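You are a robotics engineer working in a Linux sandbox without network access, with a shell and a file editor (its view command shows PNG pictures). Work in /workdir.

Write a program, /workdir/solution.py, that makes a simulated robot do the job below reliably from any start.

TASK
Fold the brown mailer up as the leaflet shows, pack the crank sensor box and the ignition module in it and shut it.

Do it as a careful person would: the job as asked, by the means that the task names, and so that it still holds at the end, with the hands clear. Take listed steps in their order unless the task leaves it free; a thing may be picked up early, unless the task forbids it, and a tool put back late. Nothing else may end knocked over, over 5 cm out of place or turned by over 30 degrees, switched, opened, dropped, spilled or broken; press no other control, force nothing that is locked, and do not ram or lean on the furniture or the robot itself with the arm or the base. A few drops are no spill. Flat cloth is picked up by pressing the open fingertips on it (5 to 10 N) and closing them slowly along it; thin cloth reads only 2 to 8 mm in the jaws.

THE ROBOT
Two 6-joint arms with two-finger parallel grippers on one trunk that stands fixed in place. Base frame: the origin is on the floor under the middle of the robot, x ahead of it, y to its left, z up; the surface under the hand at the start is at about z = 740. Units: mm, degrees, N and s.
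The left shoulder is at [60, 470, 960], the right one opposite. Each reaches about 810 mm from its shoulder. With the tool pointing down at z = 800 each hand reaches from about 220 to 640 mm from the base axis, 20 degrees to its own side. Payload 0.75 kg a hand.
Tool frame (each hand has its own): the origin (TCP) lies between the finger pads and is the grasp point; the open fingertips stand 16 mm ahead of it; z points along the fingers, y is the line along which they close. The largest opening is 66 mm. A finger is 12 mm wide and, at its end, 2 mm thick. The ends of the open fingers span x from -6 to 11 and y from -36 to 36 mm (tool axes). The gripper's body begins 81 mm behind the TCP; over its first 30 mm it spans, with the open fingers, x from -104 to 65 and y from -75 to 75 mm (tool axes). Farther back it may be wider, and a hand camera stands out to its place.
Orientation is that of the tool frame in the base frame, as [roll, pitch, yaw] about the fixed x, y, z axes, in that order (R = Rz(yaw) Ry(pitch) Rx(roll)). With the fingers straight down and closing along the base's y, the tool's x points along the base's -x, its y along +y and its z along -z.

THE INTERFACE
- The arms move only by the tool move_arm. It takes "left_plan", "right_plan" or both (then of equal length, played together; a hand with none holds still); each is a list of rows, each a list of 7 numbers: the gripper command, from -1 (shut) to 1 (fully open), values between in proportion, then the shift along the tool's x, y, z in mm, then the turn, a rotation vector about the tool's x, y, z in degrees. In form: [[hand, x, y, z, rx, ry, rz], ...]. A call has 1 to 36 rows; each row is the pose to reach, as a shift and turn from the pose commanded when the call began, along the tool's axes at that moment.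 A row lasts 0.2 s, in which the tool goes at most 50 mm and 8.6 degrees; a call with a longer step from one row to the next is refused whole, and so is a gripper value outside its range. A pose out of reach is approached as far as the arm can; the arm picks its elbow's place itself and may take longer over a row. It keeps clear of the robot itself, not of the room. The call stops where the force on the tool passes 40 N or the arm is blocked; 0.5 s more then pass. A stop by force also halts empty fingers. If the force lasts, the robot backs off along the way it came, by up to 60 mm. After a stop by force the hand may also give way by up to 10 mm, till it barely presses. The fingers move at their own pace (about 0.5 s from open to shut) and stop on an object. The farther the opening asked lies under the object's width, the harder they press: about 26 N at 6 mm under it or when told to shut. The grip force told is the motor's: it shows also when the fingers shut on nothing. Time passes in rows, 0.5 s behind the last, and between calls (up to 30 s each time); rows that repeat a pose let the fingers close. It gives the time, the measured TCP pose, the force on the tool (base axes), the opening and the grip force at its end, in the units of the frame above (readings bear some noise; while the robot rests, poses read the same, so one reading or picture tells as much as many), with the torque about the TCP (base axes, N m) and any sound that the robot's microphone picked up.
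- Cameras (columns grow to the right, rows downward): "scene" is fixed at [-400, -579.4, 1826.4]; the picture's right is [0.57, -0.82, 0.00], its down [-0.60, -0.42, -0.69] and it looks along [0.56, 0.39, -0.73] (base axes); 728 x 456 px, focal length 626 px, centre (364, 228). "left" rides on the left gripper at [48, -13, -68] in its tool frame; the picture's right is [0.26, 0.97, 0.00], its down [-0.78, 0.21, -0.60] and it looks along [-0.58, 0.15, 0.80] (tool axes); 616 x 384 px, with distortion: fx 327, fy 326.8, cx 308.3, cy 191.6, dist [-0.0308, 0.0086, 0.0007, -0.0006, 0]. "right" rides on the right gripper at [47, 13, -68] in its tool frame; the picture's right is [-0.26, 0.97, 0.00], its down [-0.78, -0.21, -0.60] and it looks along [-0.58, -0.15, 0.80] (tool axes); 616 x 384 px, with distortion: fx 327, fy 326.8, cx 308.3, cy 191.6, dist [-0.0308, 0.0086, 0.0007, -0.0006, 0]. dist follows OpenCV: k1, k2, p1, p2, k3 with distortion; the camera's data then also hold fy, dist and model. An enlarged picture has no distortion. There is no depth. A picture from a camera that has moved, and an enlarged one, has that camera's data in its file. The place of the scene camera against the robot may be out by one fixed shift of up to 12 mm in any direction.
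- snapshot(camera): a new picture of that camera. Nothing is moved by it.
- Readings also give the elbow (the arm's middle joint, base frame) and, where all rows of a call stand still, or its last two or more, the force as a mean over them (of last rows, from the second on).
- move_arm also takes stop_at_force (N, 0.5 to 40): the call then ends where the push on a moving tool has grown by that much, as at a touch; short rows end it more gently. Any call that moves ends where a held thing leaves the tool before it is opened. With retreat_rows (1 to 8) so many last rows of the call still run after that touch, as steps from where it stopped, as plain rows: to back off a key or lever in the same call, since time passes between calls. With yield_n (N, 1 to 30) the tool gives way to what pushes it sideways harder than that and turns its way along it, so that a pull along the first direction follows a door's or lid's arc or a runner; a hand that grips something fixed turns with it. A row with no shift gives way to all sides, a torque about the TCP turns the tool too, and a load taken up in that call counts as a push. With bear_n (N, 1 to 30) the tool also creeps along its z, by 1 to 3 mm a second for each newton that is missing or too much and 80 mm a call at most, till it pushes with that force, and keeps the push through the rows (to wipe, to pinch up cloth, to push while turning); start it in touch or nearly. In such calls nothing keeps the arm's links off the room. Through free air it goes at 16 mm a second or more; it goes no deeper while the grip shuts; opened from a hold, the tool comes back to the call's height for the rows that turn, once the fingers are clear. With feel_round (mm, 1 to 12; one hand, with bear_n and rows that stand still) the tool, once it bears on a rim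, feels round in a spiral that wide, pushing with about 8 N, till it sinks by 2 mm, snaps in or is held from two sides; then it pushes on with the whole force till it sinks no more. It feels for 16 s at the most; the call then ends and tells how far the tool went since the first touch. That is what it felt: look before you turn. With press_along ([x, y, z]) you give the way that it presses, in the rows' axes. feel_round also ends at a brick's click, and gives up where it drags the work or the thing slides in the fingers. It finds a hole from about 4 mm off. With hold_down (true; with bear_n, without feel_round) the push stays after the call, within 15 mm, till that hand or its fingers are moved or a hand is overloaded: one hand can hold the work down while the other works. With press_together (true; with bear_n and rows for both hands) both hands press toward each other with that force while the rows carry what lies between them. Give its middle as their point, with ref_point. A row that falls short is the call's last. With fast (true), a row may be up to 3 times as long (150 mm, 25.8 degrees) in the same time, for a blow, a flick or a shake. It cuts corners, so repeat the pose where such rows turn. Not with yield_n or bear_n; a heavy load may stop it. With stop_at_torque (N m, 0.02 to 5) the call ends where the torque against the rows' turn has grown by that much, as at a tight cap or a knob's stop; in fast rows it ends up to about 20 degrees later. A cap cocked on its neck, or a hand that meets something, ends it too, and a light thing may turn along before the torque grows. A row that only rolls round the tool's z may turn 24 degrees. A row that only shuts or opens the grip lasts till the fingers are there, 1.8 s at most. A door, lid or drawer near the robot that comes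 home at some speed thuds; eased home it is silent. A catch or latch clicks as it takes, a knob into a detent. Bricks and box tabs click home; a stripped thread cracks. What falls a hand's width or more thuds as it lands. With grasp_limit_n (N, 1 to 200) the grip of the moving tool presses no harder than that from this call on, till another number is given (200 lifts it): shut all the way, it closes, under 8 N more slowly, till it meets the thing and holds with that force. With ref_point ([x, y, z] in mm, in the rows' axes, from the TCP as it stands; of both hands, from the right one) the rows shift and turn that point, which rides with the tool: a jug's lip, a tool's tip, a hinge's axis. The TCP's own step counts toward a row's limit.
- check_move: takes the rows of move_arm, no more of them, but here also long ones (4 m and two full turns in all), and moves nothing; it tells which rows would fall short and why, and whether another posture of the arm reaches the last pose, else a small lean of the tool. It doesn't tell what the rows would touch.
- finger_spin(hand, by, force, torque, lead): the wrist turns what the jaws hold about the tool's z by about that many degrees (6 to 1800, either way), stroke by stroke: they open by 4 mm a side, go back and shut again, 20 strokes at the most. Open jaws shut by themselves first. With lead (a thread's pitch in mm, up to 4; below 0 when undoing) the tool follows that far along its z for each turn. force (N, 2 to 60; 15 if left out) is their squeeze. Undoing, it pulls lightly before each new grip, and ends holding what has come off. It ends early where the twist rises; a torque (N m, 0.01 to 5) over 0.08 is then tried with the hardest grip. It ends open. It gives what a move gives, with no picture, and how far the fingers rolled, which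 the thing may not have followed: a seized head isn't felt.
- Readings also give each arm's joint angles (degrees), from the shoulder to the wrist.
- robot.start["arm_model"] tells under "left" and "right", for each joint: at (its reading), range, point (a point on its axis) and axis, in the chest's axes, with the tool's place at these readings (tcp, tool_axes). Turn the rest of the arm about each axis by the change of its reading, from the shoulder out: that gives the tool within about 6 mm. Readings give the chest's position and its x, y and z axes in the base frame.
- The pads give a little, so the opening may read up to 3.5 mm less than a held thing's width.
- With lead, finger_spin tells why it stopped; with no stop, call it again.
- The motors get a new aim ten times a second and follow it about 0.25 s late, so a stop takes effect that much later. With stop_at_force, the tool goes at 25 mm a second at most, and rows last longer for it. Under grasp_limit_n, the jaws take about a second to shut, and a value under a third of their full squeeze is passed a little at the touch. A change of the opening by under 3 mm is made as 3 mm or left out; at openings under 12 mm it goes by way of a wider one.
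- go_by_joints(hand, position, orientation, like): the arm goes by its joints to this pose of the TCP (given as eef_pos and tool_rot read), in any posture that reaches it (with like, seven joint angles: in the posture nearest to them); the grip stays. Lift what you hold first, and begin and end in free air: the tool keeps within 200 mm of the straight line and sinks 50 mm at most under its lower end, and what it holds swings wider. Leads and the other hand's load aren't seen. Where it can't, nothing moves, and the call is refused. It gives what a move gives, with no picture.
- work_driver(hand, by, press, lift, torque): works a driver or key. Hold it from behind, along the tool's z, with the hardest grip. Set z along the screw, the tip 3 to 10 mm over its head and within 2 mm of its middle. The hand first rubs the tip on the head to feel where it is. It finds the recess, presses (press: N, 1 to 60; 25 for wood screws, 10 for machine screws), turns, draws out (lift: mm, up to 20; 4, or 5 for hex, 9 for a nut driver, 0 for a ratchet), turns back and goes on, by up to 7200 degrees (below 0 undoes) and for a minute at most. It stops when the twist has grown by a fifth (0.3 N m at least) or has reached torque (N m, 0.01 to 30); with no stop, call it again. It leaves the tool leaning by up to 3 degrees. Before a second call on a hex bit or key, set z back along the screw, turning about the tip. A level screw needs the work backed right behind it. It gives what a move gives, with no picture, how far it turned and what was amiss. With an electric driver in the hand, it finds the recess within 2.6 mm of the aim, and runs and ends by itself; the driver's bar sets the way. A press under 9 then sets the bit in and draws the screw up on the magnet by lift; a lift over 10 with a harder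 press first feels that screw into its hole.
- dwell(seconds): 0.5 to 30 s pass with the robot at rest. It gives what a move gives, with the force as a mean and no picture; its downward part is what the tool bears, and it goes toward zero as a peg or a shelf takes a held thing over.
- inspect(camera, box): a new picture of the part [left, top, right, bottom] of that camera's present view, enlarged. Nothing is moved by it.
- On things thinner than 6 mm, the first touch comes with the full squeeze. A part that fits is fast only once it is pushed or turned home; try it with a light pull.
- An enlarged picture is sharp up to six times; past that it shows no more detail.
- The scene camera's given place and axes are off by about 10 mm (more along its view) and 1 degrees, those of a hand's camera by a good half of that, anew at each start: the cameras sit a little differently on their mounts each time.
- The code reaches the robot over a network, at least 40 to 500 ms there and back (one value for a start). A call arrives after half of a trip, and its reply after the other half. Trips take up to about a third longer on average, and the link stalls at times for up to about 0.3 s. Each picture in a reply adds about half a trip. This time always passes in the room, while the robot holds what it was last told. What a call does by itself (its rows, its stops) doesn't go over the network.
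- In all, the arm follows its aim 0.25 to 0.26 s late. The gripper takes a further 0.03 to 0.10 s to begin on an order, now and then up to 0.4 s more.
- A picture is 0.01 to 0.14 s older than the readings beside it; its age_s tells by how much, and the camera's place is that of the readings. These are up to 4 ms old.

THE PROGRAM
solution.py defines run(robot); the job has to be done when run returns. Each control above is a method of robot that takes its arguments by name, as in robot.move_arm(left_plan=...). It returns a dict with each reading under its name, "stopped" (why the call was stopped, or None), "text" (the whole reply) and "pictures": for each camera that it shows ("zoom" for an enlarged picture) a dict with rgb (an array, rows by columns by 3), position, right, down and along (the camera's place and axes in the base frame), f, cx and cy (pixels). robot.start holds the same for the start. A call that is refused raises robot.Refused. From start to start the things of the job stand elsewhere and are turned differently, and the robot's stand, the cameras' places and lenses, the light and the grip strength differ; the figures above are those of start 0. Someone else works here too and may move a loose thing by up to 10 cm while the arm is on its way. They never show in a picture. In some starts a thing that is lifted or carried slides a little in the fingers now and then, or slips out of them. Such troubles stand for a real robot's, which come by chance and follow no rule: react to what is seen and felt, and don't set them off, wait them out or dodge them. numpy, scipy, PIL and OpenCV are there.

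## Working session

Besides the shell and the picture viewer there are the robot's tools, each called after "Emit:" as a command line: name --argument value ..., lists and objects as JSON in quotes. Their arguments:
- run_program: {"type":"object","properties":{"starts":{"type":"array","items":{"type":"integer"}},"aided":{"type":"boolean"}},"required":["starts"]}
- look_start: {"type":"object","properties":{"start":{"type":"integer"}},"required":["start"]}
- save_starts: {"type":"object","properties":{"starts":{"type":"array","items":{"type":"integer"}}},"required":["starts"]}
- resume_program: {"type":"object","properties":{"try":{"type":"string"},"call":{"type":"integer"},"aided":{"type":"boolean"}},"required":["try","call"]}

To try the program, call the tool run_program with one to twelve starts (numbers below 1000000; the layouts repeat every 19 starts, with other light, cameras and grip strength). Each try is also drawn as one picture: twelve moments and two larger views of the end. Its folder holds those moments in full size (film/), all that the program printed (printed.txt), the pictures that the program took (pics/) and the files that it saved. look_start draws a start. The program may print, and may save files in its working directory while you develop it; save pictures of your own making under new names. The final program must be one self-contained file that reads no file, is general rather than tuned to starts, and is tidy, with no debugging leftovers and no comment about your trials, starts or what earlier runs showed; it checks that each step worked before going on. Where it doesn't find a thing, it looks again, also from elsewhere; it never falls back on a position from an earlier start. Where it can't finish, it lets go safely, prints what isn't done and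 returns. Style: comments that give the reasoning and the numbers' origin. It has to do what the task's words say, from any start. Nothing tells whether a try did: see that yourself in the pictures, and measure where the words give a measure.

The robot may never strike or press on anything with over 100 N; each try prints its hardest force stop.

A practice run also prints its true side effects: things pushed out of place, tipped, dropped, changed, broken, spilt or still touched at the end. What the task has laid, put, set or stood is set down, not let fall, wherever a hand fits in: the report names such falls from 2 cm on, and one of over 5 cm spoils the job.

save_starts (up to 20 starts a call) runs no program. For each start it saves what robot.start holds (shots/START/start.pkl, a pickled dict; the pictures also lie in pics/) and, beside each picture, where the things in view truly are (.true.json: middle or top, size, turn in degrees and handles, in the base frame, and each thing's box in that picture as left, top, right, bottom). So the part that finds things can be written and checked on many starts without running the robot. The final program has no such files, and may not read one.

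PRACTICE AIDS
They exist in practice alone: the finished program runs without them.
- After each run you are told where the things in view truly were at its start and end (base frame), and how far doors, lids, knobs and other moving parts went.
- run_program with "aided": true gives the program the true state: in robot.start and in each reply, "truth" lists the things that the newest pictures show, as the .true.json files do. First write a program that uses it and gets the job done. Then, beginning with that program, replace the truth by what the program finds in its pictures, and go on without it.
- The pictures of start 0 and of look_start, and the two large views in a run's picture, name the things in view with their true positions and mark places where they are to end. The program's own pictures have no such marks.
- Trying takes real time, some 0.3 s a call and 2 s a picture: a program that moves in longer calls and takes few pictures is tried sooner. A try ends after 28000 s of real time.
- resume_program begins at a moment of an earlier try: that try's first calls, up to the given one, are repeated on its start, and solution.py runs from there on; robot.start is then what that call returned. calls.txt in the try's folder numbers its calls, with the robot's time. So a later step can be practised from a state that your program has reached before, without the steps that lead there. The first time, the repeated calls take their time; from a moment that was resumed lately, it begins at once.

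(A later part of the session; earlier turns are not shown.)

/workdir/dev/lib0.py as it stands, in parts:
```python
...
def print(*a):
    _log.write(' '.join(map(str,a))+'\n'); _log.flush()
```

```bash
cd /workdir && sed -n 1150,1560p solution.py
```

```text
    """The lower finger as a wedge, in line with the right wing."""
    return finger_at(vec(181, y, z), aim(90, pitch, 90), OPEN, -UP, ZERO)


def lift_wing(arm):
    """Turn the right wing up, as a handle for the big panels: their own edges slip off the finger. Friction
    takes it just far enough to leave a gap; then a finger wedges under it."""
    rot, hinge, length = aim(90, 80, 90), vec(181, -WING_HINGE_Y, CARD / 2), 53.5

    def lifting(angle):
        push = -ramp(angle, (1, 6), (10, 18)) * slant(-Y, angle) + min(4, 0.4 * angle) * slant(-Y, angle + 90)
        return finger_at(arc(hinge, -Y, length - 2.5, angle, 1), rot, OPEN, -Y, push)

    catch_edge(arm, vec(181, -WING_HINGE_Y - length, 0), -Y, rot)
    for angles in np.split(np.arange(1.7, 55, 1.7), range(12, 32, 4)):
        arm.go(*map(lifting, angles))
        _, y, z = arm.actual.finger(-Y) - hinge
        if atan(z, -y) > 27:  # it also reads so once the edge has slipped off
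            break
    arm.go(arm.aimed.moved(15 * slant(-Y, angles[-1])).pushing(ZERO), step=8)
    arm.shift(40 * UP)
    reach_under_wing(arm, -118)
    arm.go(*(wedge(*arc(hinge, -Y, 36, angle, 1.5)[1:]).pushing(3 * UP) for angle in range(10, 46, 5)), hold=2)
    arm.go(wedge(-165, 40, 40), step=12)


def wing_depth(mailer):
    """The y to which the finger goes under the wing. A steep one would fold away if lifted far from its crease."""
    return ramp(mailer.angles["wing", -1], (19, 32), (-102, -88))


def under_wing(mailer, hinge, angle):
    """The lower finger under the right wing, with all that lies beyond `hinge` raised by `angle`."""
    rot = aim(90, ramp(angle, (0, 15, 40), (30, 15, 6)), 90 - 0.85 * angle)
    point = vec(181, wing_depth(mailer) + ramp(angle, (0, 20), (0, 10)), CARD)
    return finger_at(about(hinge, ry(-angle), point), rot, OPEN, ry(-angle) @ -UP)


def reach_under_wing(arm, y):
    arm.jump(wedge(-175, 80, 40))
    arm.go(wedge(-165, 40, 40), wedge(-155, 10, 32))
    arm.settle()
    arm.go(wedge(-148, 1).pushing(-2 * UP), wedge(-128, 1).pushing(-2 * UP), wedge(y, 2), step=8)


def crease_front_wall(arm):
    """Swing the whole blank up about the front crease while the other hand holds the front wall. This
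    leaves the wall standing at some 25 degrees, enough for a finger to get under it."""
    raised = partial(under_wing, arm.rig.mailer, FRONT_HINGE)
    reach_under_wing(arm, wing_depth(arm.rig.mailer))
    arm.go(*map(raised, (2, 5, 10, 20, 30, 40, 50, 60, 69)), step=15)
    arm.go(*map(raised, (55, 45, 35, 27)), step=20)
    let_go(arm.other)
    arm.go(*map(raised, (20, 10, 5, 0)), step=15)
    arm.shift(-60 * Y)
    arm.shift(60 * UP)


def raise_back_wall(arm):
    raised = partial(under_wing, arm.rig.mailer, BACK_HINGE)
    way = [*map(raised, (2, 5, 10, 20, 30, 40, 50, 60, 70, 80, 90, 100))]
    reach_under_wing(arm, wing_depth(arm.rig.mailer))
    arm.go(*way, Pose(raised(114).tip), step=15)
    arm.rig.wait(5)  # a crease creeps while it is held, and keeps more of its bend
    arm.go(*way[:5:-1], step=20)
    arm.shift(-70 * Y)


def overbend(arm, pose, hinge, out):
    """Press a wall down to 150 degrees, from where it springs back to upright. Its ears lie on the side
    panels by then and resist, so the push is raised till the angle is reached, and eased before they buckle."""
    for force in (6, 12, 17, 21, 25, 28, 31):
        arm.go(pose.pushing(force * slant(out, 240)), hold=1)
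        lever = arm.actual.tip - hinge
        if atan(lever[2], lever @ out) > 146.5:  # the fingertips trail the wall's middle plane by 3 degrees
            break
    arm.go(pose.pushing(max(force - 8, 3) * slant(out, 240)))
    arm.rig.wait(8)


def fold_back_wall(arm):
    """Shut fingers push from behind: first on the lid, then, as it goes over, on the wall itself."""
    def behind(angle, y=None, radius=None):
        y = y or ramp(angle, (95, 115, 125, 142), (wing_depth(arm.rig.mailer) + 12, -75, -50, 0))
        radius = radius or ramp(angle, (40, 80, 110, 130), (100, 118, 118, 54))
        rot = aim(ramp(angle, (50, 100, 130, 145), (90, 105, 110, 125)), ramp(angle, (50, 100, 145), (12, 25, 60)), 35)
        return Pose(arc(BACK_HINGE, X, radius, angle, 2.5) + y * Y, rot, 0, ZERO)

    first = arm.rig.mailer.angles["back"] - 10
    arm.jump(behind(first)._replace(tip=vec(60, -200, 130)))
    arm.go(behind(first, -170), behind(first))
    arm.go(*map(behind, np.r_[np.linspace(first, 110, 8), np.linspace(114, 142, 9)]), step=15)
    overbend(arm, behind(146), BACK_HINGE, X)
    arm.go(*(behind(angle, y, 54) for angle, y in np.linspace((140, -1), (90, -70), 8)),
           behind(74, -75, 60), behind(68, -170, 75), step=15)


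def fold_front_wall(arm):
    """The open fingers push on either side of the thumb notch."""
    def behind(angle):
        point = arc(FRONT_HINGE, -X, ramp(angle, (50, 100), (55, 57)), angle, ramp(angle, (36, 70, 100), (11, 6, 2)))
        return Pose(point, aim(0, ramp(angle, (40, 90, 148), (78, 55, 58))), 50, ZERO)

    first = min(arm.rig.mailer.angles["front"] + 9, 36)  # the fingertips then pass just under the wall's edge
    beyond = behind(first).moved(vec(-17, 0, -5))
    arm.jump(beyond._replace(tip=vec(-110, -170, 130)))
    arm.go(beyond._replace(tip=vec(-122, 0, 110)), beyond)
    arm.go(*map(behind, np.linspace(first, 140, 14)), step=15)
    overbend(arm, behind(146), FRONT_HINGE, -X)
    arm.go(*map(behind, np.linspace(140, 75, 9)), Pose(vec(-85, 0, 70)), Pose(vec(-85, -170, 120)), step=15)


def flatten_wing(arm):
    """The wing that served as a handle would stand in the side wall's way: bend it back as with pliers."""
    def pliers(angle, x=54, y=-94, z=125):
        return Pose(about(vec(54, -WING_HINGE_Y, z), rz(-angle), vec(x, y, z)), aim(90 - angle, 18))

    bent = max(arm.rig.mailer.angles["wing", -1], 20)
    way = [*map(pliers, np.linspace(0, -bent, 5))]  # bent back as far as it stood forward, it comes to rest flat
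    arm.jump(pliers(0, 48, -190, 145))
    arm.go(pliers(bent - 20, 48, -150, 135)._replace(gap=50), pliers(bent - 20, 52))
    arm.grip(0)
    arm.go(*way)
    arm.rig.wait(6)
    arm.go(*way[::-1])
    arm.grip(50)
    arm.go(pliers(0, 48, -170))


# -------------------------------------------------------------------------------------------- ears

def fold_ear(arm, end):
    """Fold an ear of the front (`end` -1) or the back wall (+1). The finger pads stick to the card, so they
    follow the ear's own arc."""
    side = arm.side

    def on_ear(angle, z, behind, radius=34):
        s, c = sin_cos(angle)
        return vec(end * (54 - radius * s + behind * c), side * (EAR_HINGE_Y + radius * c + behind * s), z)

    def sweep(angle):  # pushing low keeps the ear's bottom corner from digging into the side panel
        point = on_ear(angle, 14, ramp(angle, (-40, 0, 60), (8, 4, 2)), ramp(angle, (-40, 0), (42, 36)))
        return finger_at(point, aim(-90 * side, 35), ramp(angle, (-40, 10, 60, 100), (60, 40, 20, 12)), end * X)

    def squeeze(angle, spare=16):  # the other finger backs the wall, `spare` behind its middle plane
        point = on_ear(angle, 23, 2.5)
        return finger_at(point, aim(-90 * side, 27), abs(point[0] - end * 54) + spare, -end * X)

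    first = sweep(-40)  # overbending the wall leaves its ears bent outward
    arm.jump(first._replace(tip=vec(-60, side * 190, 80)))
    arm.go(first._replace(tip=vec(first.tip[0], side * 160, 20)))
    arm.settle()
    arm.go(first, *map(sweep, np.arange(-20, 111, 13)), step=10)
    arm.go(*map(sweep, (95, 80, 65, 50)), sweep(50).moved(20 * side * Y), squeeze(35).moved(15 * side * Y),
           squeeze(35), step=15)
    arm.go(*map(squeeze, (48, 62, 76, 90, 105, 120)), step=10)
    arm.go(squeeze(122, 7), squeeze(128, 3), squeeze(138, 2), squeeze(148, 1), squeeze(158, 1), step=10)
    arm.rig.wait(4)
    arm.go(squeeze(140, 1), squeeze(125, 1), squeeze(115, 2), squeeze(105, 6), squeeze(90), squeeze(80),
           squeeze(80).moved(70 * side * Y), step=15)
    arm.go(Pose(vec(0, side * 175, 90)))


def nudge_wall(arm, end):
    """A crease has friction, so a wall that was pushed outward stays so. Its ears would then stand too high
    for the side walls to roll over them; a push from outside brings it back."""
    def at(x, y, z=45):
        return Pose(vec(end * x, arm.side * y, z), aim(-90 * arm.side, 27), 0)

    arm.jump(at(0, 175, 90))
    arm.go(at(0, 175, 90), at(85, 125), at(85, 78))
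    arm.go(at(66, 78), at(56, 78), step=4, hold=1)
    arm.go(at(70, 78), at(70, 125), step=12)
    arm.go(at(0, 175, 90))


# -------------------------------------------------------------------------------------- side walls

def across_side(side, pitch, gap, y, z, lean=0.0):
    """The jaws open across a side wall's creases, with the tip of the lower or outer finger at (y, z)."""
    return finger_at(vec(0, side * y, z), aim(-90 * side, pitch, -90 * side) @ ry(-lean), gap, side * Y - UP, ZERO)


def curl_side(arm):
    """Lift the side panel's edge till its creases keep a curl that a finger fits under. More than that would
    soften the inner wall's crease, which then would bend before the top one when the wall is rolled in."""
    side, length = arm.side, 130
    out, hinge, rot = side * Y, vec(0, side * SIDE_HINGE_Y, CARD / 2), aim(-90 * side, 80, -90 * side)

    def lifting(angle):  # the panel curls, so its edge comes nearer to the crease
        radius = length - ramp(angle, (0, 12, 30), (2.5, 4, 10))
        push = -ramp(angle, (0, 5), (11, 12)) * slant(out, angle)
        return finger_at(arc(hinge, out, radius, angle, 1), rot, OPEN, out, push)

    def chord():
        return norm((arm.actual.finger(out) - hinge)[1:])

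    catch_edge(arm, (SIDE_HINGE_Y + length) * out, out, rot)
    arm.go(*map(lifting, np.arange(0.5, 4.1, 0.5)))
    straight = chord()
    arm.go(*map(lifting, range(5, 13)))
    for angle in np.arange(13.5, 32, 1.5):
        arm.go(lifting(angle))
        if chord() < straight - 6:  # a curl of 35 degrees
            break
    arm.rig.wait(4)
    arm.go(lifting(angle / 2), lifting(angle / 2).moved(15 * out).pushing(ZERO), step=6)
    arm.go(across_side(side, 75, OPEN, 240, 60))


def raise_side(arm):
    """Lift the side panel from below till it leans on the ears; it springs back to about 50 degrees."""
    side = arm.side

    def under(angle):  # 37 mm beyond the top strip, where the inner wall is ahead of the outer by the curl
        inner = angle + ramp(angle, (0, 15, 85, 94), (23, 38, 38, 46))
        point = arc(vec(0, SIDE_HINGE_Y, CARD / 2) + 66 * slant(Y, angle), Y, 37, inner, 2)
        return across_side(side, 30, 45, *point[1:])

    arm.jump(across_side(side, 30, OPEN, 250, 80))
    arm.go(across_side(side, 30, OPEN, 245, 25), across_side(side, 30, OPEN, 240, 8))
    arm.settle()
    arm.go(across_side(side, 30, OPEN, 232, 5), across_side(side, 30, 50, 196, 5), step=12)
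    arm.go(*map(under, (0, 5, 10, 20, 30, 40, 50, 60, 70, 80, 88, 94)), step=15)
    arm.rig.wait(6)
    arm.go(*map(under, (85, 70, 55, 45)), across_side(side, 30, 45, 230, 70), step=15)


def roll_side(arm):
    """One finger holds the outer wall upright while the other rolls the inner wall over the ears. Then both
    squeeze the double wall and slide down it, which clicks its tabs into the floor."""
    side, clicks = arm.side, arm.rig.clicks
    lean = 23  # keeps the gripper's body off the lid

    def rolling(angle):
        # The inner finger draws away from the top crease all the way, so that this crease bends first.
        reach = ramp(angle, (30, 90, 125, 150, 180), (27, 33, 40, 45, 50))
        trail = ramp(angle, (125, 180), (5, 8))
        _, y, z = vec(0, SIDE_HINGE_Y, RIM) + reach * slant(Y, 90 + angle - trail) + 2 * slant(Y, angle)
        outer = vec(SIDE_HINGE_Y + 2, min(45, z - ramp(angle, (125, 180), (6, 0))))
        pitch = atan(outer[0] - y, z - outer[1])
        pose = across_side(side, pitch, norm(outer - (y, z)) - 0.6, *outer, ramp(pitch, (50, 80), (0, lean)))
        return pose.pushing(-ramp(angle, (100, 150), (0, 5)) * UP)

    def astride(pitch, z):
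        return Pose(vec(0, side * 90, z), across_side(side, pitch, 0, 0, 0, lean).rot)

    near = across_side(side, 24, 40, 230, 25)
    raising = [across_side(side, 24, 40, 160, 25), across_side(side, 20, 50, 135, 28),
               across_side(side, 18, 50, 115, 38), *map(rolling, (35, 50, 65, 80, 95))]
    lowering = [*map(rolling, (105, 115, 125, 135, 145, 152))]
    ready = across_side(side, 94, 26, SIDE_HINGE_Y + 2, 24, lean)
    arm.jump(across_side(side, 24, OPEN, 260, 80))
    arm.go(across_side(side, 24, OPEN, 260, 40), near)
    for way in (raising, lowering):
        arm.go(*way, step=10, turn=4, hold=1)
    for _ in range(TRIES):
        arm.go(ready, turn=4, hold=1, grasp_limit_n=200)
        arm.go(across_side(side, 94, 10, SIDE_HINGE_Y + 2, 24, lean)._replace(gap=0), hold=2)
        if arm.gap > 12:  # more than the three plies: the tabs drag on the floor
            arm.go(astride(85, 24), astride(94, 24), turn=2, hold=1)
        arm.go(astride(92, 24)._replace(gap=7), hold=3, grasp_limit_n=7)
        if arm.rig.reply[arm.name + "_gripper_force"] < 14:  # else the fingers would not slide
            arm.go(astride(92, 10).pushing(-8 * UP), step=3, hold=1)
        if arm.rig.clicks > clicks:  # the ears are now held between the plies
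            arm.rig.mailer.lock({("top", side): 86, ("inner", side): 94, ("front ear", side): 90,
                                 ("back ear", side): 90})
            arm.go(Pose(gap=OPEN, push=ZERO), hold=3, grasp_limit_n=200)
            arm.go(Pose(vec(0, side * 95, 110)), Pose(vec(-20, side * 170, 130)))
            return
        arm.go(Pose(gap=26, push=ZERO), hold=2)
    # Lifted straight off, the fingers would take the springing wall and the whole box with them.
    arm.go(ready, *lowering[::-1], *raising[::-1], near, step=10, turn=4, grasp_limit_n=200)


# --------------------------------------------------------------------------------------------- lid

def on_lid(opening, radius, outside):
    """The point `outside` the middle plane of the lid, which is open by `opening`."""
    return arc(LID_HINGE, X, radius, 180 - opening, outside)


def on_tuck(opening, bend, radius, outside):
    return arc(on_lid(opening, LID_LENGTH, 0), X, radius, 180 - opening + bend, outside)


def fold_tuck(arm):
    """Take the tuck flap from the side and bend it as with pliers. It is left at about 65 degrees, so that
    it will press against the front wall and keep the lid shut."""
    side, opening, top = arm.side, 91, 115

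    def pliers(bend, gap, y=68):
        rot = rz(side * ramp(bend, (45, 100), (0, 13))) @ ry(opening - 90 - bend) @ aim(-90 * side, 0, 180)
        return Pose(on_tuck(opening, bend, 33, 0) + side * y * Y, rot, gap)

    arm.jump(pliers(0, 50, 170))
    arm.go(pliers(0, 50, 110))
    arm.settle()
    arm.go(pliers(0, 50))
    arm.grip(0)
    arm.go(*(pliers(bend, 0) for bend in (5, 10, 20, 30, 45, 60, 75, 90, 105, top)), turn=5)
    arm.rig.wait(5)
    arm.go(*(pliers(bend, 0) for bend in (105, 90, 0.6 * top)))
    arm.grip(30)
    arm.go(pliers(0.6 * top, 30, 180))


def fold_wing(arm):
    """One finger sweeps the wing round, then the other backs the lid and both squeeze."""
    side = arm.side

    def squeeze(angle, spare=16):
        s, c = sin_cos(angle)
        behind, radius = ramp(angle, (0, 30, 60), (9, 5, 2.5)), ramp(angle, (60, 120), (45, 40))
        point = vec(55 - radius * s + behind * c, side * (WING_HINGE_Y + radius * c + behind * s), 114)
        return finger_at(point, aim(-90 * side, 27), max(55 - point[0], 0) + spare, -X)

    arm.jump(squeeze(-25).moved(vec(0, side * 70, 20)))
    arm.go(squeeze(-25).moved(30 * side * Y))
    arm.settle()
    arm.go(*map(squeeze, np.arange(-25, 48, 12)), step=7)
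    arm.go(*map(squeeze, np.arange(60, 121, 15)), step=10)
    arm.go(squeeze(122, 7), squeeze(128, 3), squeeze(138, 2), squeeze(147, 1), squeeze(156, 1), step=10)
    arm.rig.wait(5)
    arm.go(squeeze(138, 1), squeeze(120, 2), squeeze(105, 6), squeeze(90), squeeze(75),
           squeeze(75).moved(70 * side * Y), step=15)


def tip_lid(arm):
    """A fresh crease is too stiff to be led by the tuck flap, so the lid is first bent half way by its top edge.
    Bearing down there also keeps the box from sliding."""
    def on_edge(opening, force):
        return Pose(on_tuck(opening, 78, 12, 2), aim(0, ramp(opening, (50, 85), (72, 58)), -90), 0, -force * UP)

    opening = 90 - arm.rig.mailer.angles["lid"]
    first = on_edge(opening, 0)
    arm.jump(first.moved(vec(-55, -80, 50)))
    arm.go(first.moved(vec(-20, 0, 35)), first.moved(15 * UP))
    arm.settle()
    arm.go(first, *(on_edge(angle, 6) for angle in np.linspace(opening, 40, 14)), step=8)
    arm.rig.wait(3)
    arm.go(on_edge(50, 0), on_edge(60, 0), on_edge(70, 0).moved(vec(-10, 0, 35)), step=12)


def shut_lid(arm):
    """The jaws straddle the tuck flap's crease: one finger curls the flap in so that it passes inside the front
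    wall, and the other brings the lid down. Then the first swings out over the wall, and the lid is pressed home."""
    def in_line(point, pitch, gap, toward, push):  # with the hand that backs the box, which would else turn
        return finger_at(point + BACKING_Y * Y, rx(16) @ aim(0, pitch, -90), gap, toward, push)

    def astride(opening, bend, on_flap=4, on_top=0):
        point = on_tuck(opening, bend, 33, 2)
        span = on_lid(opening, LID_LENGTH - 35, 2) - point
        pitch = min(ramp(opening, (50, 85), (80, 58)), 90 - atan(span[2], span[0]))
        gap = min(norm(span) + ramp(opening, (45, 60), (0, 25)), OPEN)  # the far finger must not catch on the crease
        return in_line(point, pitch, gap, -X, on_flap * slant(X, 270 - opening + bend) - on_top * UP)

    def pressing(opening, force):
        pitch, gap = ramp(opening, (14, 25), (85, 55)), ramp(opening, (14, 25), (52, 39))
        return in_line(on_lid(opening, LID_LENGTH - 35, 2), pitch, gap, X, -force * UP)

    def curl(opening):  # at 118 degrees the flap's edge passes 11 mm inside the wall
        return ramp(opening, (40, 60, 88), (118, 104, 90))

    def from_hinge(pose):
        return norm((pose.finger(-X) - LID_HINGE)[::2])

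    angles, backing = arm.rig.mailer.angles, arm.other.actual.tip[0]
    opening, bend = 90 - angles["lid"], angles["tuck"] - 4
    first = astride(opening, bend, 0)
    arm.jump(first.moved(vec(-55, -80, 50)))
    arm.go(first.moved(vec(-25, 0, 35)), first.moved(15 * UP))
    arm.settle()
    curled = max(opening - 2, 50)  # any lower, the flap's edge might meet the front wall as it curls
    curling = np.linspace((opening, bend), (curled, curl(curled)), 6)
    lowering = [(opening, curl(opening)) for opening in np.linspace(curled, 40, 10)]
    arm.go(first, *(astride(*pair) for pair in (*curling, *lowering)), step=8)
    for on_flap in (4, 7, 10, 13):  # both arms give way, so push till the flap is really bent
        arm.go(astride(40, 118, on_flap), hold=1)
        if from_hinge(arm.actual) + arm.other.actual.tip[0] - backing < from_hinge(arm.aimed) + 1:
            break
    for on_top in (5, 9, 13):  # the flap's edge passes the rim at an opening of 31 degrees; the wings rub by then
        arm.go(astride(25, 118, on_flap, on_top), step=4, hold=1)
        if arm.actual.tip[2] < arm.aimed.tip[2] + 3:
            break
    arm.go(*(pressing(opening, on_top) for opening in range(24, 13, -1)), pressing(6, 12), pressing(0, 16), step=5)
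    arm.rig.wait(6)
    arm.go(pressing(0, 0), pressing(10, 0), step=5)
    arm.shift(vec(0, -30, 90))


def press_lid(arm):
    rot = aim(0, 70)
    bear_down(arm, 18, Pose(vec(-40, arm.side * 100, 150), rot, OPEN), Pose(vec(-40, 0, 130)), Pose(vec(-40, 0, RIM)))
    arm.rig.wait(6)
    arm.retrace()


# ------------------------------------------------------------------------------------------- goods

class Item(NamedTuple):
    name: str
    side: int
    size: np.ndarray
    squeeze: float  # N: enough to lift it, and no more
    channel: str  # the View's image in which it stands out
    face: tuple  # its top as rectangles (from x, to x, from y, to y) with their values there, against the table's
    plug: bool = False


ITEMS = (Item("ignition module", 1, vec(80, 48, 17), 16, "shade",  # black body, white label, two lines, grey plug
```

```bash
cd /workdir && sed -n 1560,1940p solution.py
```

```text
ITEMS = (Item("ignition module", 1, vec(80, 48, 17), 16, "shade",  # black body, white label, two lines, grey plug
              ((-39.5, 20, -22, 22, -0.7), (-34.5, 14.5, -14.5, 14.5, 0.45), (-32, 13, -10, -4.5, 0),
               (-30, 10, 1.5, 7, 0), (21, 39, -16, 16, 0.3)), plug=True),
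         Item("crank sensor box", -1, vec(90, 48, 18), 12, "tan",  # blue, with a grey band and white letters
              ((-45, 45, -24, 24, -0.65), (-41, 41, -3, 21, -0.1), (-34, 34, -15, -5, -0.35))))
GRIP_HEIGHT = 6.0  # of the fingertips over the item's underside
SURE_MATCH, FAIR_MATCH = 0.6, 0.48  # the items correlate by 0.5 to 0.85, other things by up to 0.5
CARRIES = 5  # tries, since an item may slip out more than once
# The left hand's x, y and heading for views that together cover its part of the table; the right's are mirrored.
SEARCH_VIEWS = ((270, 330, 0), (270, 180, 0), (270, 470, 0), (380, 260, -20), (380, 420, 20), (300, 200, -60))


def plug_contrast(view, height, place):
    """How much lighter and bluer it is where the module's plug would be than beside it: 0.2 or more if the
    plug is there, and under 0.07 at the module's other end."""
    points = vec(*((x, y, 0) for y in (-8, 8, -22, 22) for x in (26, 30, 34))) @ rz(place[2]).T
    pixels = view.project(view.camera(), points + vec(*place[:2], TABLE + height))
    on, beside = sample(view.shade - 2 * view.tan, pixels).reshape(2, -1)
    return np.clip(np.median(on) - np.median(beside), 0, 0.4) if view.free(pixels).all() else 0.12


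def match_item(view, item, centre, reach, base, cell, yaws):
    """Place and correlation of the best match of an item's top, with its underside `base` over the table."""
    def local_contrast(image, known):
        mean, share = (cv2.GaussianBlur(np.float32(part), (0, 0), 12 / cell) for part in (image * known, known))
        return np.clip(image - mean / (share + 1e-3), -0.5, 0.5) * known

    half = 60.0
    x, y = np.meshgrid(*[np.arange(-half, half + cell / 2, cell)] * 2, indexing="ij")
    face = np.zeros_like(x)
    for x0, x1, y0, y1, value in item.face:
        depths = np.minimum((x - x0, y - y0), (x1 - x, y1 - y))
        face += np.clip(depths / cell + 0.5, 0, 1).prod(0) * (value - face)
    area = np.float32((np.abs(x) < item.size[0] / 2 + 6) & (np.abs(y) < item.size[1] / 2 + 6))
    stencil = np.float32(local_contrast(face, np.ones_like(face)) * area)
    pixels = view.from_above(centre, half + cell * round(reach / cell), cell, base + item.size[2])
    evidence = local_contrast(sample(getattr(view, item.channel), pixels), view.free(pixels))
    found, score = best_match(evidence, stencil / norm(stencil), cell, yaws, area)
    return found + vec(*centre[:2], 0), score


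def match_closely(view, item, place, base):
    """Refine a rough place, trying the item both ways round: its two ends are much alike."""
    def merit(match):
        return match[1] + (0.3 * plug_contrast(view, base + item.size[2], match[0]) if item.plug else 0)

    return max((match_item(view, item, place, 30, base, 1, place[2] + turn + np.arange(-5, 6)) for turn in (0, 180)),
               key=merit)


def find_item(view, item, centre, reach, base=0.0):
    """An item's most likely x, y and yaw in the base frame, within `reach` of `centre`, and the correlation."""
    place, score = match_item(view, item, centre, reach, base, 2.5, np.arange(0, 360, 6))
    place, score = match_closely(view, item, place, base)
    return place, score


def search(arm, item):
    """Look over this hand's part of the table for an item. Glare can hide it from any one direction."""
    found = []
    for x, y, heading in SEARCH_VIEWS:
        pose = arm.rig.mailer.to_local(Pose(vec(x, arm.side * y, TABLE + 300), aim(arm.side * heading, 100)))
        if arm.reaches(pose):
            arm.jump(pose)
            found.append(find_item(arm.look(), item, vec(430, arm.side * y), 260))
            if found[-1][1] > SURE_MATCH:
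                break
    place, score = max(found, key=lambda match: match[1])
    if score < FAIR_MATCH:
        raise Failed(f"the {item.name} was not found")
    return place


def grasp_for(arm, place, pitch=90, spin=0):
    """The grasp across an item at that place, of the two that there are."""
    options = []
    for turn in (0, 180):
        pose = Pose(vec(*place[:2], TABLE + GRIP_HEIGHT), aim(place[2] + turn, pitch, spin), OPEN)
        joints = arm.joints_for(pose), arm.joints_for(pose.moved(110 * UP))
        if all(q is not None for q in joints):
            # The wrist cannot roll through 180 degrees, so start near the roll with which the item is put down.
            options.append((abs(joints[0][5] + 0.65 * spin), turn, pose))
    if not options:
        raise Blocked("the item is out of reach as it lies")
    return arm.rig.mailer.to_local(min(options)[2])


def holds(arm, item):
    return arm.goal.gap == 0 and abs(arm.gap - item.size[1]) < 7


def check_held(arm, item):
    if not holds(arm, item):
        raise Blocked(f"the {item.name} is not in the hand")


def pick_up(arm, item, place, pitch=90, spin=0):
    """Take an item and lift it a little. It may be moved while the hand is on its way, so the hand looks
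    twice more as it comes down."""
    def look_again(aimed):
        seen, score = find_item(arm.look(), item, aimed, 120)
        if score < FAIR_MATCH:
            raise Blocked(f"the {item.name} has gone")
        return seen, norm(seen[:2] - aimed[:2]) < 12 and abs(wrap(seen[2] - aimed[2], 180)) < 10

    for _ in range(TRIES):
        grasp = grasp_for(arm, place, pitch, spin)
        arm.jump(grasp.moved(110 * UP))
        arm.go(grasp.moved(45 * UP + ramp(pitch, (76, 90), (20, 40)) * grasp.rot[:, 0]))  # to see both its ends
        place, unmoved = look_again(place)
        if unmoved:
            grasp = grasp_for(arm, place, pitch, spin)
            arm.go(grasp.moved(20 * UP))
            arm.settle()
            place, unmoved = look_again(place)
        if unmoved:
            arm.go(grasp, step=10)
            arm.grip(0, hold=5, grasp_limit_n=item.squeeze)
            arm.shift(12 * UP, step=4)
            check_held(arm, item)
            return
        arm.go(grasp.moved(110 * UP))
    raise Blocked(f"the {item.name} keeps moving")


def set_down(arm, item, pose):
    arm.go(pose.moved(10 * UP), step=12)
    check_held(arm, item)
    arm.settle()
    arm.go(pose.moved(-UP), step=4, hold=1)
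    arm.grip(min(arm.gap + 8, OPEN), grasp_limit_n=200)
    arm.shift(80 * UP)


def rise_empty(arm, item):
    """Get the hand up and open. An item that is still in it goes back to where it was taken."""
    if holds(arm, item):
        arm.retrace()
    arm.go(Pose(vec(*arm.aimed.tip[:2], 110)))
    arm.grip(OPEN, hold=1, grasp_limit_n=200)


def drag_item(arm, top, shift):
    """Where the jaws do not fit round an item, the fingertips drag it by its top."""
    bear_down(arm, 5, top.moved(-120 * top.rot[:, 2]), top)
    arm.go(top.moved(shift), Pose(push=ZERO), top.moved(shift + 30 * UP), step=10)


def draw_off_stand(arm, item, place):
    """Only a leaning hand fits so near the robot's stand."""
    mailer = arm.rig.mailer
    top = Pose(vec(max(place[0], 200), place[1], TABLE + item.size[2]), aim(0, 115), 20)
    drag_item(arm, mailer.to_local(top), mailer.axes.T @ X * (320 - top.tip[0]))


def draw_to_berth(arm, item, place, berth):
    mailer = arm.rig.mailer
    middle = mailer.axes.T @ (vec(*place[:2], TABLE) - mailer.origin)
    top = vec(*np.clip(middle[:2], (-20, -48), (6, 48)), CARD + item.size[2])  # the fingers keep off the walls
    take_hold(arm.other, hold_near_wall)
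    drag_item(arm, Pose(top, berth.rot, 0), (berth.tip - middle) * vec(1, 1, 0))


def put_aside(arm, item):
    """Carry an item out of the hands' way, so low that it comes to no harm if it slips."""
    outline = arm.rig.mailer.outline()
    spot = vec(535, arm.side * 362, arm.side * 15)  # the grippers' bodies come down to the table nearer than this
    while norm(outline[:, :2] - spot[:2], axis=1).min() < 65:
        spot[1] += arm.side * 10
    place = search(arm, item)
    for _ in range(CARRIES):
        if norm(place[:2] - spot[:2]) < 15 and abs(wrap(place[2] - spot[2], 180)) < 20:
            return
        try:
            if place[0] < 268:
                draw_off_stand(arm, item, place)
            else:
                pick_up(arm, item, place)
                set_down(arm, item, grasp_for(arm, spot)._replace(gap=0))
        except Blocked as trouble:
            print("Trying again:", trouble)
        rise_empty(arm, item)
        place = search(arm, item)
    raise Failed(f"the {item.name} could not be put aside")


def seat_in_hand(arm, item):
    """How far the item's middle is from the fingertips, in the mailer's axes: it may have slid in the grip."""
    mailer, view = arm.rig.mailer, arm.look()
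    tip = mailer.to_base(arm.actual).tip
    place, score = match_closely(view, item, vec(*tip[:2], mailer.place[2]), tip[2] - TABLE - GRIP_HEIGHT)
    return mailer.axes.T @ vec(*(place[:2] - tip[:2]), 0) if score > FAIR_MATCH else ZERO


def lies_clear(mailer, item, place):
    """Whether an item lies in its half of the floor, clear of where the tuck flap and the wing come down."""
    corners = vec(*((x, y, 0) for x in SIDES for y in SIDES)) * item.size / 2 @ rz(place[2]).T
    x, y, _ = ((corners + vec(*place[:2], 0) - mailer.origin) @ mailer.axes).T
    return x.min() > -49 and (item.side * y).mean() > 20 and (item.side * y).max() < 79


def pack(arm, item):
    """Lay an item into its half of the mailer; if it does not come to lie well, move it there."""
    mailer, side = arm.rig.mailer, arm.side
    berth = Pose(vec(2, side * 29, CARD + GRIP_HEIGHT), aim(0, 76, 180))  # so the gripper's body clears the lid
    place, inside = None, False
    for _ in range(CARRIES):
        try:
            if inside:
                draw_to_berth(arm, item, place, berth)
            else:
                pick_up(arm, item, search(arm, item), 76, 180)
                arm.go(Pose(vec(-40, side * 175, 20), berth.rot))
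                check_held(arm, item)
                survey(arm.other)
                arm.go(Pose(vec(-40, side * 165, 92)), Pose(vec(-25, side * 29, 92)), berth.moved(76 * UP))
                check_held(arm, item)
                set_down(arm, item, berth.moved(-seat_in_hand(arm, item)))
        except Blocked as trouble:
            print("Trying again:", trouble)
        finally:
            rise_empty(arm, item)
        if abs(arm.aimed.tip[1]) < 150:
            arm.go(Pose(vec(-50, side * 60, 150)))
        arm.jump(lookout(arm))
        let_go(arm.other)
        survey(arm.other)  # the near wall hides this half from this hand's camera
        place, score = find_item(arm.other.look(), item, mailer.origin, 75, CARD)
        inside = score > FAIR_MATCH
        if inside and lies_clear(mailer, item, place):
            return
    raise Failed(f"the {item.name} could not be packed")


# ----------------------------------------------------------------------------------------- the job

def work(arm, task, hold, step, hoped, done):
    """Do a step while the other hand holds the card, until a look shows that it is `done`. `hoped` gives
    the angles that the panels concerned usually take."""
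    holder, mailer = arm.other, arm.rig.mailer
    for _ in range(TRIES):
        if done(mailer.angles):
            return
        try:
            let_go(arm)
            if holder.hold is not hold:
                take_hold(holder, hold)
                if survey(arm) > 8:
                    raise Blocked("the mailer has moved under the holding hand")
            step(arm)
        except Blocked as trouble:
            arm.retrace()
            let_go(holder)
        if survey(arm, hoped) > 8:
            let_go(holder)
    if not done(mailer.angles):
        raise Failed(f"could not {task}")


def bend(arm, task, hold, step, hoped, least):
    """A step that is done when the first of its panels is folded by at `least` so many degrees."""
    work(arm, task, hold, step, hoped, lambda angles: angles[next(iter(hoped))] >= least)


def move_mailer(rig, place):
    for arm in rig.arms.values():
        let_go(arm)
    survey(rig.left)
    for _ in range(TRIES):
        if rig.mailer.distance(place) < 12:
            return
        slide_mailer(rig, place)
        survey(rig.left)
    if rig.mailer.distance(place) > 25:
        raise Failed("the blank could not be moved")


def clear_table(rig):
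    for item in ITEMS:
        arm = rig.arms[item.side]
        put_aside(arm, item)
        stand_aside(arm)


def crease_walls(rig):
    right, wing = rig.right, ("wing", -1)
    move_mailer(rig, vec(np.clip(rig.room - 280, 315, 345), 0, 0))
    bend(right, "lift the wing", hold_lid, lift_wing, {wing: 17}, 4)  # 4 mm at its edge admit a fingertip
    bend(right, "crease the front wall", hold_front_wall, crease_front_wall, {"front": 25, wing: 20}, 17)
    bend(right, "raise the back wall", hold_floor_edge, raise_back_wall, {"back": 54, "lid": 1, wing: 20}, 35)


def fold_walls(rig):
    right, wing = rig.right, ("wing", -1)
    move_mailer(rig, vec(np.clip(rig.room - 180, 397, 410), 0, 0))
    for wall, step in (("back", fold_back_wall), ("front", fold_front_wall)):
        hoped = {wall: 88, (wall + " ear", 1): -15, (wall + " ear", -1): -15}
        bend(right, f"fold the {wall} wall", hold_side_panel, step, hoped, 80)
    work(right, "flatten the wing", hold_side_panel, flatten_wing, {wing: 0}, lambda angles: angles[wing] < 8)


def fold_ears(rig):
    ends = (("front", -1), ("back", 1))
    for arm in (rig.right, rig.left):
        for wall, end in ends:
            bend(arm, f"fold the {arm.name} {wall} ear", hold_side_panel, partial(fold_ear, end=end),
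                 {(wall + " ear", arm.side): 90, wall: 87}, 78)
    for wall, end in ends:
        bend(rig.left, f"set the {wall} wall upright", hold_side_panel, partial(nudge_wall, end=end), {wall: 88}, 84)


def fold_side(arm, hold_for_roll):
    strips = [(name, arm.side) for name in ("outer", "top", "inner")]

    def curled(angles):  # a finger needs 8 mm under the free edge
        return vec(63, 6.6, 60.4) @ np.sin(np.radians(np.cumsum([angles[strip] for strip in strips]))) > 8

    def locked(angles):  # had the tabs come out again, the wall would have fallen back to some 55 degrees
        return strips[2] in arm.rig.mailer.locked and angles[strips[0]] > 75

    work(arm, f"curl the {arm.name} side", hold_floor, curl_side, dict(zip(strips, (5, 3, 3))), curled)
    bend(arm, f"raise the {arm.name} side", hold_floor, raise_side, dict(zip(strips, (52, 18, 15))), 35)
    work(arm, f"roll in the {arm.name} side", hold_for_roll, roll_side, dict(zip(strips, (90, 86, 94))), locked)
    arm.rig.mailer.lock({strips[0]: 90})


def fold_sides(rig):
    fold_side(rig.right, hold_side_panel)
    fold_side(rig.left, hold_near_wall)


def pack_items(rig):
    for arm in rig.arms.values():
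        let_go(arm)
    for item in ITEMS:
        pack(rig.arms[item.side], item)


def fold_flaps(rig):
    bend(rig.left, "fold the tuck flap", hold_far_wall, fold_tuck, {"tuck": 64, "lid": 1}, 52)
    for arm in (rig.left, rig.right):
        bend(arm, f"fold the {arm.name} wing", hold_far_wall, fold_wing, {("wing", arm.side): 87, "lid": 1}, 82)


def shut(rig):
    let_go(rig.left)
    bend(rig.right, "tip the lid", None, tip_lid, {"lid": 24, "tuck": 64}, 12)
    bend(rig.right, "shut the lid", back_up, shut_lid, {"lid": 90, "tuck": 88}, 76)
    let_go(rig.left)
    survey(rig.right, {"lid": 91})
    bend(rig.right, "press the lid home", None, press_lid, {"lid": 91}, 85)


def clear_hands(rig):
    for arm in rig.arms.values():
        try:
            let_go(arm)
            if arm.aimed.tip[2] < 120:
                arm.go(Pose(push=ZERO), Pose(vec(*arm.aimed.tip[:2], 120)))
        except Failed as failure:
            print(f"The {arm.name} hand may not be clear:", failure)


STAGES = ((calibrate, "measure the blank"), (clear_table, "put the goods aside"), (crease_walls, "crease the walls"),
          (fold_walls, "fold the front and back wall"), (fold_ears, "fold the ears"),
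          (fold_sides, "roll in the side walls"), (pack_items, "pack the goods"),
          (fold_flaps, "fold the tuck flap and the wings"), (shut, "shut the lid"))


def run(robot):
    rig = Rig(robot)
    for number, (stage, _) in enumerate(STAGES):
        try:
            stage(rig)
        except Failed as failure:
            print(f"Stopped: {failure}. Not done:", ", ".join(name for _, name in STAGES[number:]))
            break
    else:
        print("The mailer is folded, packed and shut.")
    clear_hands(rig)
```

```bash
cd /workdir && cat > dev/seqdiff.py <<'E'
import sys,difflib,glob,os
def load(d):
    L=[l.split() for l in open(d+'/calls.txt')]
    pics={int(os.path.basename(p).split('_')[0]):os.path.basename(p).split('_')[1][0] for p in glob.glob(d+'/pics/*.png')}
    seg=[];cur='';t0=0;n0=1
    for n,t,_,c in (l[:4] for l in L):
        cur+={'go_by_joints':'J','move_arm':'m','snapshot':'S','dwell':'w'}.get(c,'?')
        if c=='snapshot':
            seg.append((cur+pics.get(int(n),'?'),n0,int(n),float(t)));cur='';n0=int(n)+1
    return seg
for d in sys.argv[1:]:
    print(d); print(' '.join(f"{s[2]}:{s[0]}" for s in load(d)))
E
python3 dev/seqdiff.py runs/079_start316 runs/079_start317 runs/078_start309
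```

```text
runs/079_start316
4:JJJS? 7:JJS? 10:JJS? 12:JSl 14:JS? 16:JS? 18:JS? 20:JSl 22:JSl 24:JS? 32:JmmmmJJS? 34:JS? 36:JS? 38:JS? 40:JSr 42:JS? 44:JS? 46:JS? 56:JmmmmmmJJS? 59:JmS? 64:mmmmS? 76:mmmmmmmmmmJS? 78:JS? 81:JJS? 84:JmS? 87:mmS? 101:mmmmmmmmmmmmJSr 104:JJSr 118:JJmmmmmmmJJJmS? 126:JmmmmJmS? 147:JmmmmmmmmmmmJmmmmmmJS? 156:mmJJmmmJS? 171:JmmmmmmmmJmmmJS? 178:JmmmmJSr 190:JmmmmmmwmmJS? 195:mmJJS? 208:JJmmmmmmJJJmS? 214:JmmJmS? 229:JmmmmmmmmmwmJmS? 244:JmmmmmmmmmwmJmS? 255:JmmmwmmmJmS? 267:JmmmmmwmmJmS? 280:JmmmmmmwmmJmS? 288:mmJJmmJS? 303:JmmmmmmmmwmmJmS? 316:JmmmmmmwmmJmS? 327:mmJJmmmmmJS? 344:JmmmmmmmmmmmwmmJS? 356:JmmmmmmwmJmS? 365:mmJJmmmJS? 377:JmmmmmmmmmJS? 388:mmJJmmmmmJS? 402:JmmmmmmmmwmmJS? 414:JmmmmmmwmJmS? 425:mmJJmmmmmJS? 437:JmmmmmmmmmJS? 442:mmJJS? 444:JS? 447:JmS? 450:mmS? 456:mmmmJS? 458:mS? 471:mmmmmmmmmmJJS? 472:S? 474:JS? 477:JmS? 482:mmmmS? 488:mmmmJS? 490:mS? 502:mmmmmmmmmJJSl 503:S? 511:JmmmmmJSr 526:JmmmmmmmwmmmJmS? 539:JmmmmmmmwmJmS? 550:mmJJmmmmmJS? 563:JmmmmmmmwmJmS? 577:mmJJmmmmmwmJmS? 585:JmmmmmJS? 598:JmmmmmmwmmJmS? 603:mmJJS?
runs/079_start317
4:JJJSl 7:JJS? 10:JJS? 12:JSl 14:JSl 16:JS? 18:JS? 20:JSl 22:JSl 24:JS? 33:JmmmmmJJS? 35:JS? 37:JS? 39:JS? 41:JSr 43:JSr 45:JS? 47:JS? 54:JmmmJJS? 57:JmS? 62:mmmmS? 76:mmmmmmmmmmmmJSl 78:JS? 81:JJS? 84:JmS? 86:mS? 98:mmmmmmmmmmJS? 101:JJS? 115:JJmmmmmmmJJJmS? 129:JJmmmmmmmJJJmS? 138:JmmmmmJmS? 157:JmmmmmmmmmmmJmmmmJS? 166:mmJJmmmJSr 180:JmmmmmmmJmmmJS? 188:JmmmmmJS? 197:JmmmwmmJS? 202:mmJJS? 214:JJmmmmmJJJmSr 222:JmmmmJmSr 237:JmmmmmmmmmwmJmS? 251:JmmmmmmmmwmJmS? 262:JmmmwmmmJmS? 274:JmmmmmwmmJmS? 285:JmmmmmmmJJS? 290:JmmJS? 305:JmmmmmmmmwmmJmSr 316:mmJJmmmmmJS? 328:JmmmmmwmmJmS? 343:JmmmmmmmmwmmJmS? 353:mmJJmmmmJS? 370:JmmmmmmmmmmmwmmJS? 380:JmmmmwmJmS? 390:mmJJmmmmJS? 402:JmmmmmmmmmJSr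 413:mmJJmmmmmJS? 429:JmmmmmmmmmmwmmJS? 445:JmmmmmmmmmmwmmJS? 456:JmmmmmwmJmS? 467:mmJJmmmmmJS? 479:JmmmmmmmmmJS? 484:mmJJS? 486:JS? 489:JmS? 492:mmS? 498:mmmmJS? 500:mS? 513:mmmmmmmmmmJJS? 514:S? 516:JS? 519:JmS? 524:mmmmS? 530:mmmmJS? 532:mS? 542:mmmmmmmJJSl 543:S? 549:JmmmJS? 564:JmmmmmmmwmmmJmS? 575:JmmmmmwmJmS? 586:mmJJmmmmmJS? 599:JmmmmmmmwmJmSl 613:mmJJmmmmmwmJmS? 620:JmmmmJS? 636:JmmmmmmmmmwmmJmS? 641:mmJJS?
runs/078_start309
4:JJJSl 7:JJS? 10:JJS? 12:JSl 14:JS? 16:JS? 18:JS? 20:JSl 22:JSl 24:JS? 31:JmmmJJS? 33:JS? 35:JS? 37:JS? 39:JS? 41:JSr 43:JSr 45:JS? 54:JmmmmmJJS? 57:JmS? 62:mmmmS? 76:mmmmmmmmmmmmJSl 79:JJS? 82:JmS? 87:mmmmS? 100:mmmmmmmmmmmJS? 103:JJS? 115:JJmmmmmJJJmS? 124:JmmmmmJmS? 145:JmmmmmmmmmmmJmmmmmmJS? 156:mmJJmmmmmJS? 172:JmmmmmmmmmJmmmJS? 178:JmmmJS? 187:JmmmwmmJSr 192:mmJJS? 204:JJmmmmmJJJmS? 212:JmmmmJmSr 227:JmmmmmmmmmwmJmS? 242:JmmmmmmmmmwmJmSl 253:JmmmwmmmJmS? 267:JmmmmmmmwmmJmSr 280:JmmmmmmwmmJmS? 291:mmJJmmmmmJS? 305:JmmmmmmmwmmJmS? 314:mmJJmmmJS? 328:JmmmmmmmwmmJmS? 339:JmmmmmmmJJS? 347:JmmmmmJS? 360:JmmmmmmwmmJmS? 371:mmJJmmmmmJS? 388:JmmmmmmmmmmmwmmJSl 398:JmmmmwmJmS? 406:mmJJmmJS? 418:JmmmmmmmmmJS? 429:mmJJmmmmmJS? 446:JmmmmmmmmmmmwmmJS? 457:JmmmmmwmJmS? 468:mmJJmmmmmJS? 484:JmmmmmmmmmmmmmJS? 489:mmJJS? 492:JmS? 495:mmS? 501:mmmmJSl 503:mS? 516:mmmmmmmmmmJJS? 517:S? 519:JS? 522:JmS? 527:mmmmS? 533:mmmmJS? 535:mS? 548:mmmmmmmmmmJJS? 549:Sl 557:JmmmmmJS? 572:JmmmmmmmwmmmJmS? 585:JmmmmmmmwmJmSr 596:mmJJmmmmmJS? 609:JmmmmmmmwmJmS? 623:mmJJmmmmmwmJmS? 631:JmmmmmJSl 648:JmmmmmmmmmmwmmJmS? 653:mmJJS?
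```

```bash
cd /workdir && cat dev/hooks.py | head -150; cat dev/again.sh; grep -l -i "force stop\|STOP" runs/07[0-7]_*/printed.txt | head -20
```

```text
# ======== development hooks (not in the final build)
import pickle, os, time as _time
np.set_printoptions(precision=1, suppress=True, linewidth=200)
DEV = dict(n=0, truth=[], log=open("log.txt", "w"), views=[], tag="", resumed=False, t0=_time.process_time())
TRUE_NAMES = {"front": "front wall", "back": "back wall", "lid": "lid", "tuck": "tuck flap"}
for _s, _n in ((1, "left "), (-1, "right ")):
    for _k, _v in (("front ear", "front ear"), ("back ear", "back ear"), ("wing", "lid wing"), ("outer", "outer wall"), ("top", "wall top"), ("inner", "inner wall")):
        TRUE_NAMES[_k, _s] = _n + _v
SHORT = {k: "".join(w[0] for w in v.split()).upper() for k, v in TRUE_NAMES.items()}
def dev_note(*a):
    DEV["log"].write(" ".join(map(str, a)) + "\n"); DEV["log"].flush()
def dev_call(rig, control, arguments, reply):
    DEV["n"] += 1
    if "truth" in reply: DEV["truth"] = reply["truth"]
    if reply.get("stopped"): dev_note("   STOP", DEV["n"], reply["stopped"][:150])
    if reply.get("heard"): dev_note("   heard", DEV["n"], reply["heard"])
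    extra = [k for k in reply if "reach" in k]
    if extra: dev_note("   short", DEV["n"], extra, [reply[k] for k in extra])
    if control != "snapshot":
        DEV.setdefault("moves", []).append((DEV["n"], DEV["tag"], control, {k: v for k, v in reply.items() if k not in ("text", "pictures")},
            {s: (a.goal, a.true_pose(a.read_joints())) for s, a in rig.arms.items()}, rig.mailer.place.copy()))
def true_state(truth):
    T = {t["name"].replace("brown mailer ", ""): t for t in truth}
    P = {"front wall": (-54, 0), "back wall": (54, 0), "left outer wall": (0, 93.3), "right outer wall": (0, -93.3)}
    a = [P[k] for k in P if k in T]; b = [T[k]["pivot"][:2] for k in P if k in T]
    if "brown mailer" in T: a.append((0, 0)); b.append(T["brown mailer"]["centre"][:2])
    place = None
    if len(a) >= 2 and np.ptp(a, axis=0).max() > 90:
        a, b = np.array(a, float), np.array(b, float)
        yaw = np.degrees(np.angle((((b - b.mean(0)) @ [1, 1j]) * ((a - a.mean(0)) @ [1, 1j]).conj()).sum()))
        place = vec(*(b.mean(0) - rz(yaw)[:2, :2] @ a.mean(0)), yaw)
    return place, {k: T[v]["now"] for k, v in TRUE_NAMES.items() if v in T}, T
def dev_view(view):
    rig = view.arm.rig
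    DEV["views"].append(dict(n=DEV["n"], tag=DEV["tag"], side=view.arm.side, q=view.q, gap=view.gap, mount=view.arm.mount, cast=view.arm.cast, truth=DEV["truth"],
        lens={k: v for k, v in view.lens.items() if k != "rgb"}, errors={s: a.errors.copy() for s, a in rig.arms.items()},
        joints={s: a.read_joints() for s, a in rig.arms.items()}, gaps={s: a.gap for s, a in rig.arms.items()},
        gauge=getattr(rig, 'gauge', None), place=rig.mailer.place.copy(), angles=dict(rig.mailer.angles), locked=set(rig.mailer.locked)))
    dev_save()
def dev_save():
    pickle.dump(DEV["views"], open("views.pkl", "wb"))
def dev_flat(view, camera, seen, misses):
    DEV.setdefault("flat", []).append(int((np.abs(misses) < 1).sum()))
def dev_calibrated(rig, worst):
    place = np.mean([p for p in (true_state(v["truth"])[0] for v in DEV["views"][-8:]) if p is not None] or [rig.mailer.place], 0)
    rig.gauge = (place, rig.mailer.place.copy())
    dev_note("CAL", round(worst, 1), len(DEV.get("flat")), rig.mailer.place, "off", rig.mailer.place - place, "L", rig.left.errors[:6], "R", rig.right.errors[:6])
def gauged(rig, place):
    if place is None: return None
    a, b = rig.gauge
    return vec(*(b[:2] + rz(b[2] - a[2])[:2, :2] @ (place[:2] - a[:2])), place[2] + b[2] - a[2])
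def angle_text(angles, old=None):
    return " ".join(f"{SHORT[k]}={v:.0f}" for k, v in angles.items() if k in SHORT and (abs(v) > 2.5 if old is None else abs(v - old[k]) > 1.5))
def dev_survey(view, hoped, state, quality):
    mailer = view.arm.rig.mailer
    place, angles, T = true_state(DEV["truth"])
    fit = dict(zip(PANELS, state[3:]))
    DEV["views"][-1].update(kind="survey", loose=dict(hoped), fit=state, quality=quality)
    tilt = T.get("brown mailer", {}).get("tilt")
    err = "" if place is None else state[:3] - gauged(view.arm.rig, place)
    moved = state[:3] - mailer.place
    text = " ".join(f"{SHORT[k]}={fit[k]:.0f}" + (f"({angles[k]:.0f})" if k in angles and abs(angles[k] - fit[k]) > 1.5 else "" if k in angles else "?")
                    for k in SHORT if k in dict(hoped) and abs(fit[k]) > 2.5 or abs(fit[k] - mailer.angles[k]) > 2.5 or k in angles and abs(angles[k] - fit[k]) > 4.5)
    dev_note(f"  [{DEV['n']}] q{quality:.2f}", f"moved {moved}" if norm(moved * (1, 1, 2)) > 2.5 else "", f"err {err}" if place is not None and norm(err * (1, 1, 2)) > 2.2 else "", f"tilt {tilt}" if tilt else "", text)
def dev_item(view, item, centre, reach, base, place, score):
    DEV["views"][-1].update(kind="item", item=item.name, centre=centre, reach=reach, base=base)
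    t = true_state(DEV["truth"])[2].get(item.name)
    err = ""
    if t:
        e = place - gauged(view.arm.rig, vec(*t["centre"][:2], t["yaw"])); e[2] = wrap(e[2])
        err = f"err {e} z{t['centre'][2]:.0f}" + (f" tilt {t['tilt']}" if t["tilt"] else "")
    dev_note(f"  [{DEV['n']}]", item.name[:5], place, f"{score:.2f}", err)
def dev_step(rig, task, tries):
    DEV["tag"] = task
    dev_note(f"{task}{' AGAIN' if tries else ''} ({DEV['n']}, {rig.reply['time']:.0f}s)")
    state = ({s: {k: (v.__name__ if callable(v) else [tuple(p) for p in v] if k == "trail" else tuple(v) if isinstance(v, Pose) else v) for k, v in a.__dict__.items() if k != "rig"} for s, a in rig.arms.items()},
             dict(rig.mailer.__dict__), {k: v for k, v in rig.__dict__.items() if k not in ("robot", "reply", "mailer", "arms", "left", "right")}, DEV["stage"])
    DEV.setdefault("states", {})[DEV["n"]] = pickle.dumps(state)
    pickle.dump(DEV["states"], open("states.pkl", "wb"))
def dev_skip(rig, stage):
    DEV["stage"] = stage.__name__
    if RESUME and not DEV["resumed"]:
        arms, mailer, rest, name = pickle.loads(pickle.load(open(f"/workdir/runs/{RESUME[0]}/states.pkl", "rb"))[RESUME[1]])
        if name != stage.__name__: return True
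        DEV["resumed"] = True; DEV["n"] = RESUME[1]
        rig.mailer.__dict__.update(mailer); rig.__dict__.update(rest)
        for s, a in rig.arms.items():
            d = arms[s]; d["goal"], d["command"], d["trail"] = Pose(*d["goal"]), Pose(*d["command"]), [Pose(*p) for p in d["trail"]]
            d["hold"] = d["hold"] and globals()[d["hold"]]
            a.__dict__.update(d)
    if STOP_AT == stage.__name__ or DEV.get("stopped"):
        DEV["stopped"] = True
        return True
    return False
def dev_end(rig):
    dev_save(); pickle.dump([(n, t, c, r, {s: tuple(map(tuple, v)) for s, v in g.items()}, p) for n, t, c, r, g, p in DEV.get("moves", [])], open("moves.pkl", "wb"))
    dev_note("END calls", DEV["n"], "t", rig.reply["time"], "cpu", round(_time.process_time() - DEV["t0"]), angle_text(rig.mailer.angles))
_run = run
def run(robot):
    if RESUME:
        import pickle as _p
        st = dict(robot.start); s0 = _p.load(open("/workdir/shots/0/start.pkl", "rb"))
        last = _p.load(open(f"/workdir/runs/{RESUME[0]}/moves.pkl", "rb"))
        last = [m for m in last if m[0] <= RESUME[1]][-1][3]
        st = {**last, **st, "pictures": s0["pictures"]}
        class R:
            start = st; Refused = robot.Refused
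            def __getattr__(s, k): return getattr(robot, k)
        robot_ = R()
    else: robot_ = robot
    try: _run(robot_)
    except Exception:
        import traceback; dev_note(traceback.format_exc()); dev_save(); raise
def dev_roll(L): pass
for d in runs/$1*; do echo "== $d: $(tail -1 $d/printed.txt | cut -c1-60)"; grep -E "AGAIN|BLOCKED|STOP|FAILED|press the|Trace" $d/log.txt | grep -v "slide AGAIN" | sed 's/; the commanded.*//; s/stopped in //' | cut -c1-110; done
runs/074_start199/printed.txt
runs/075_start199/printed.txt
```

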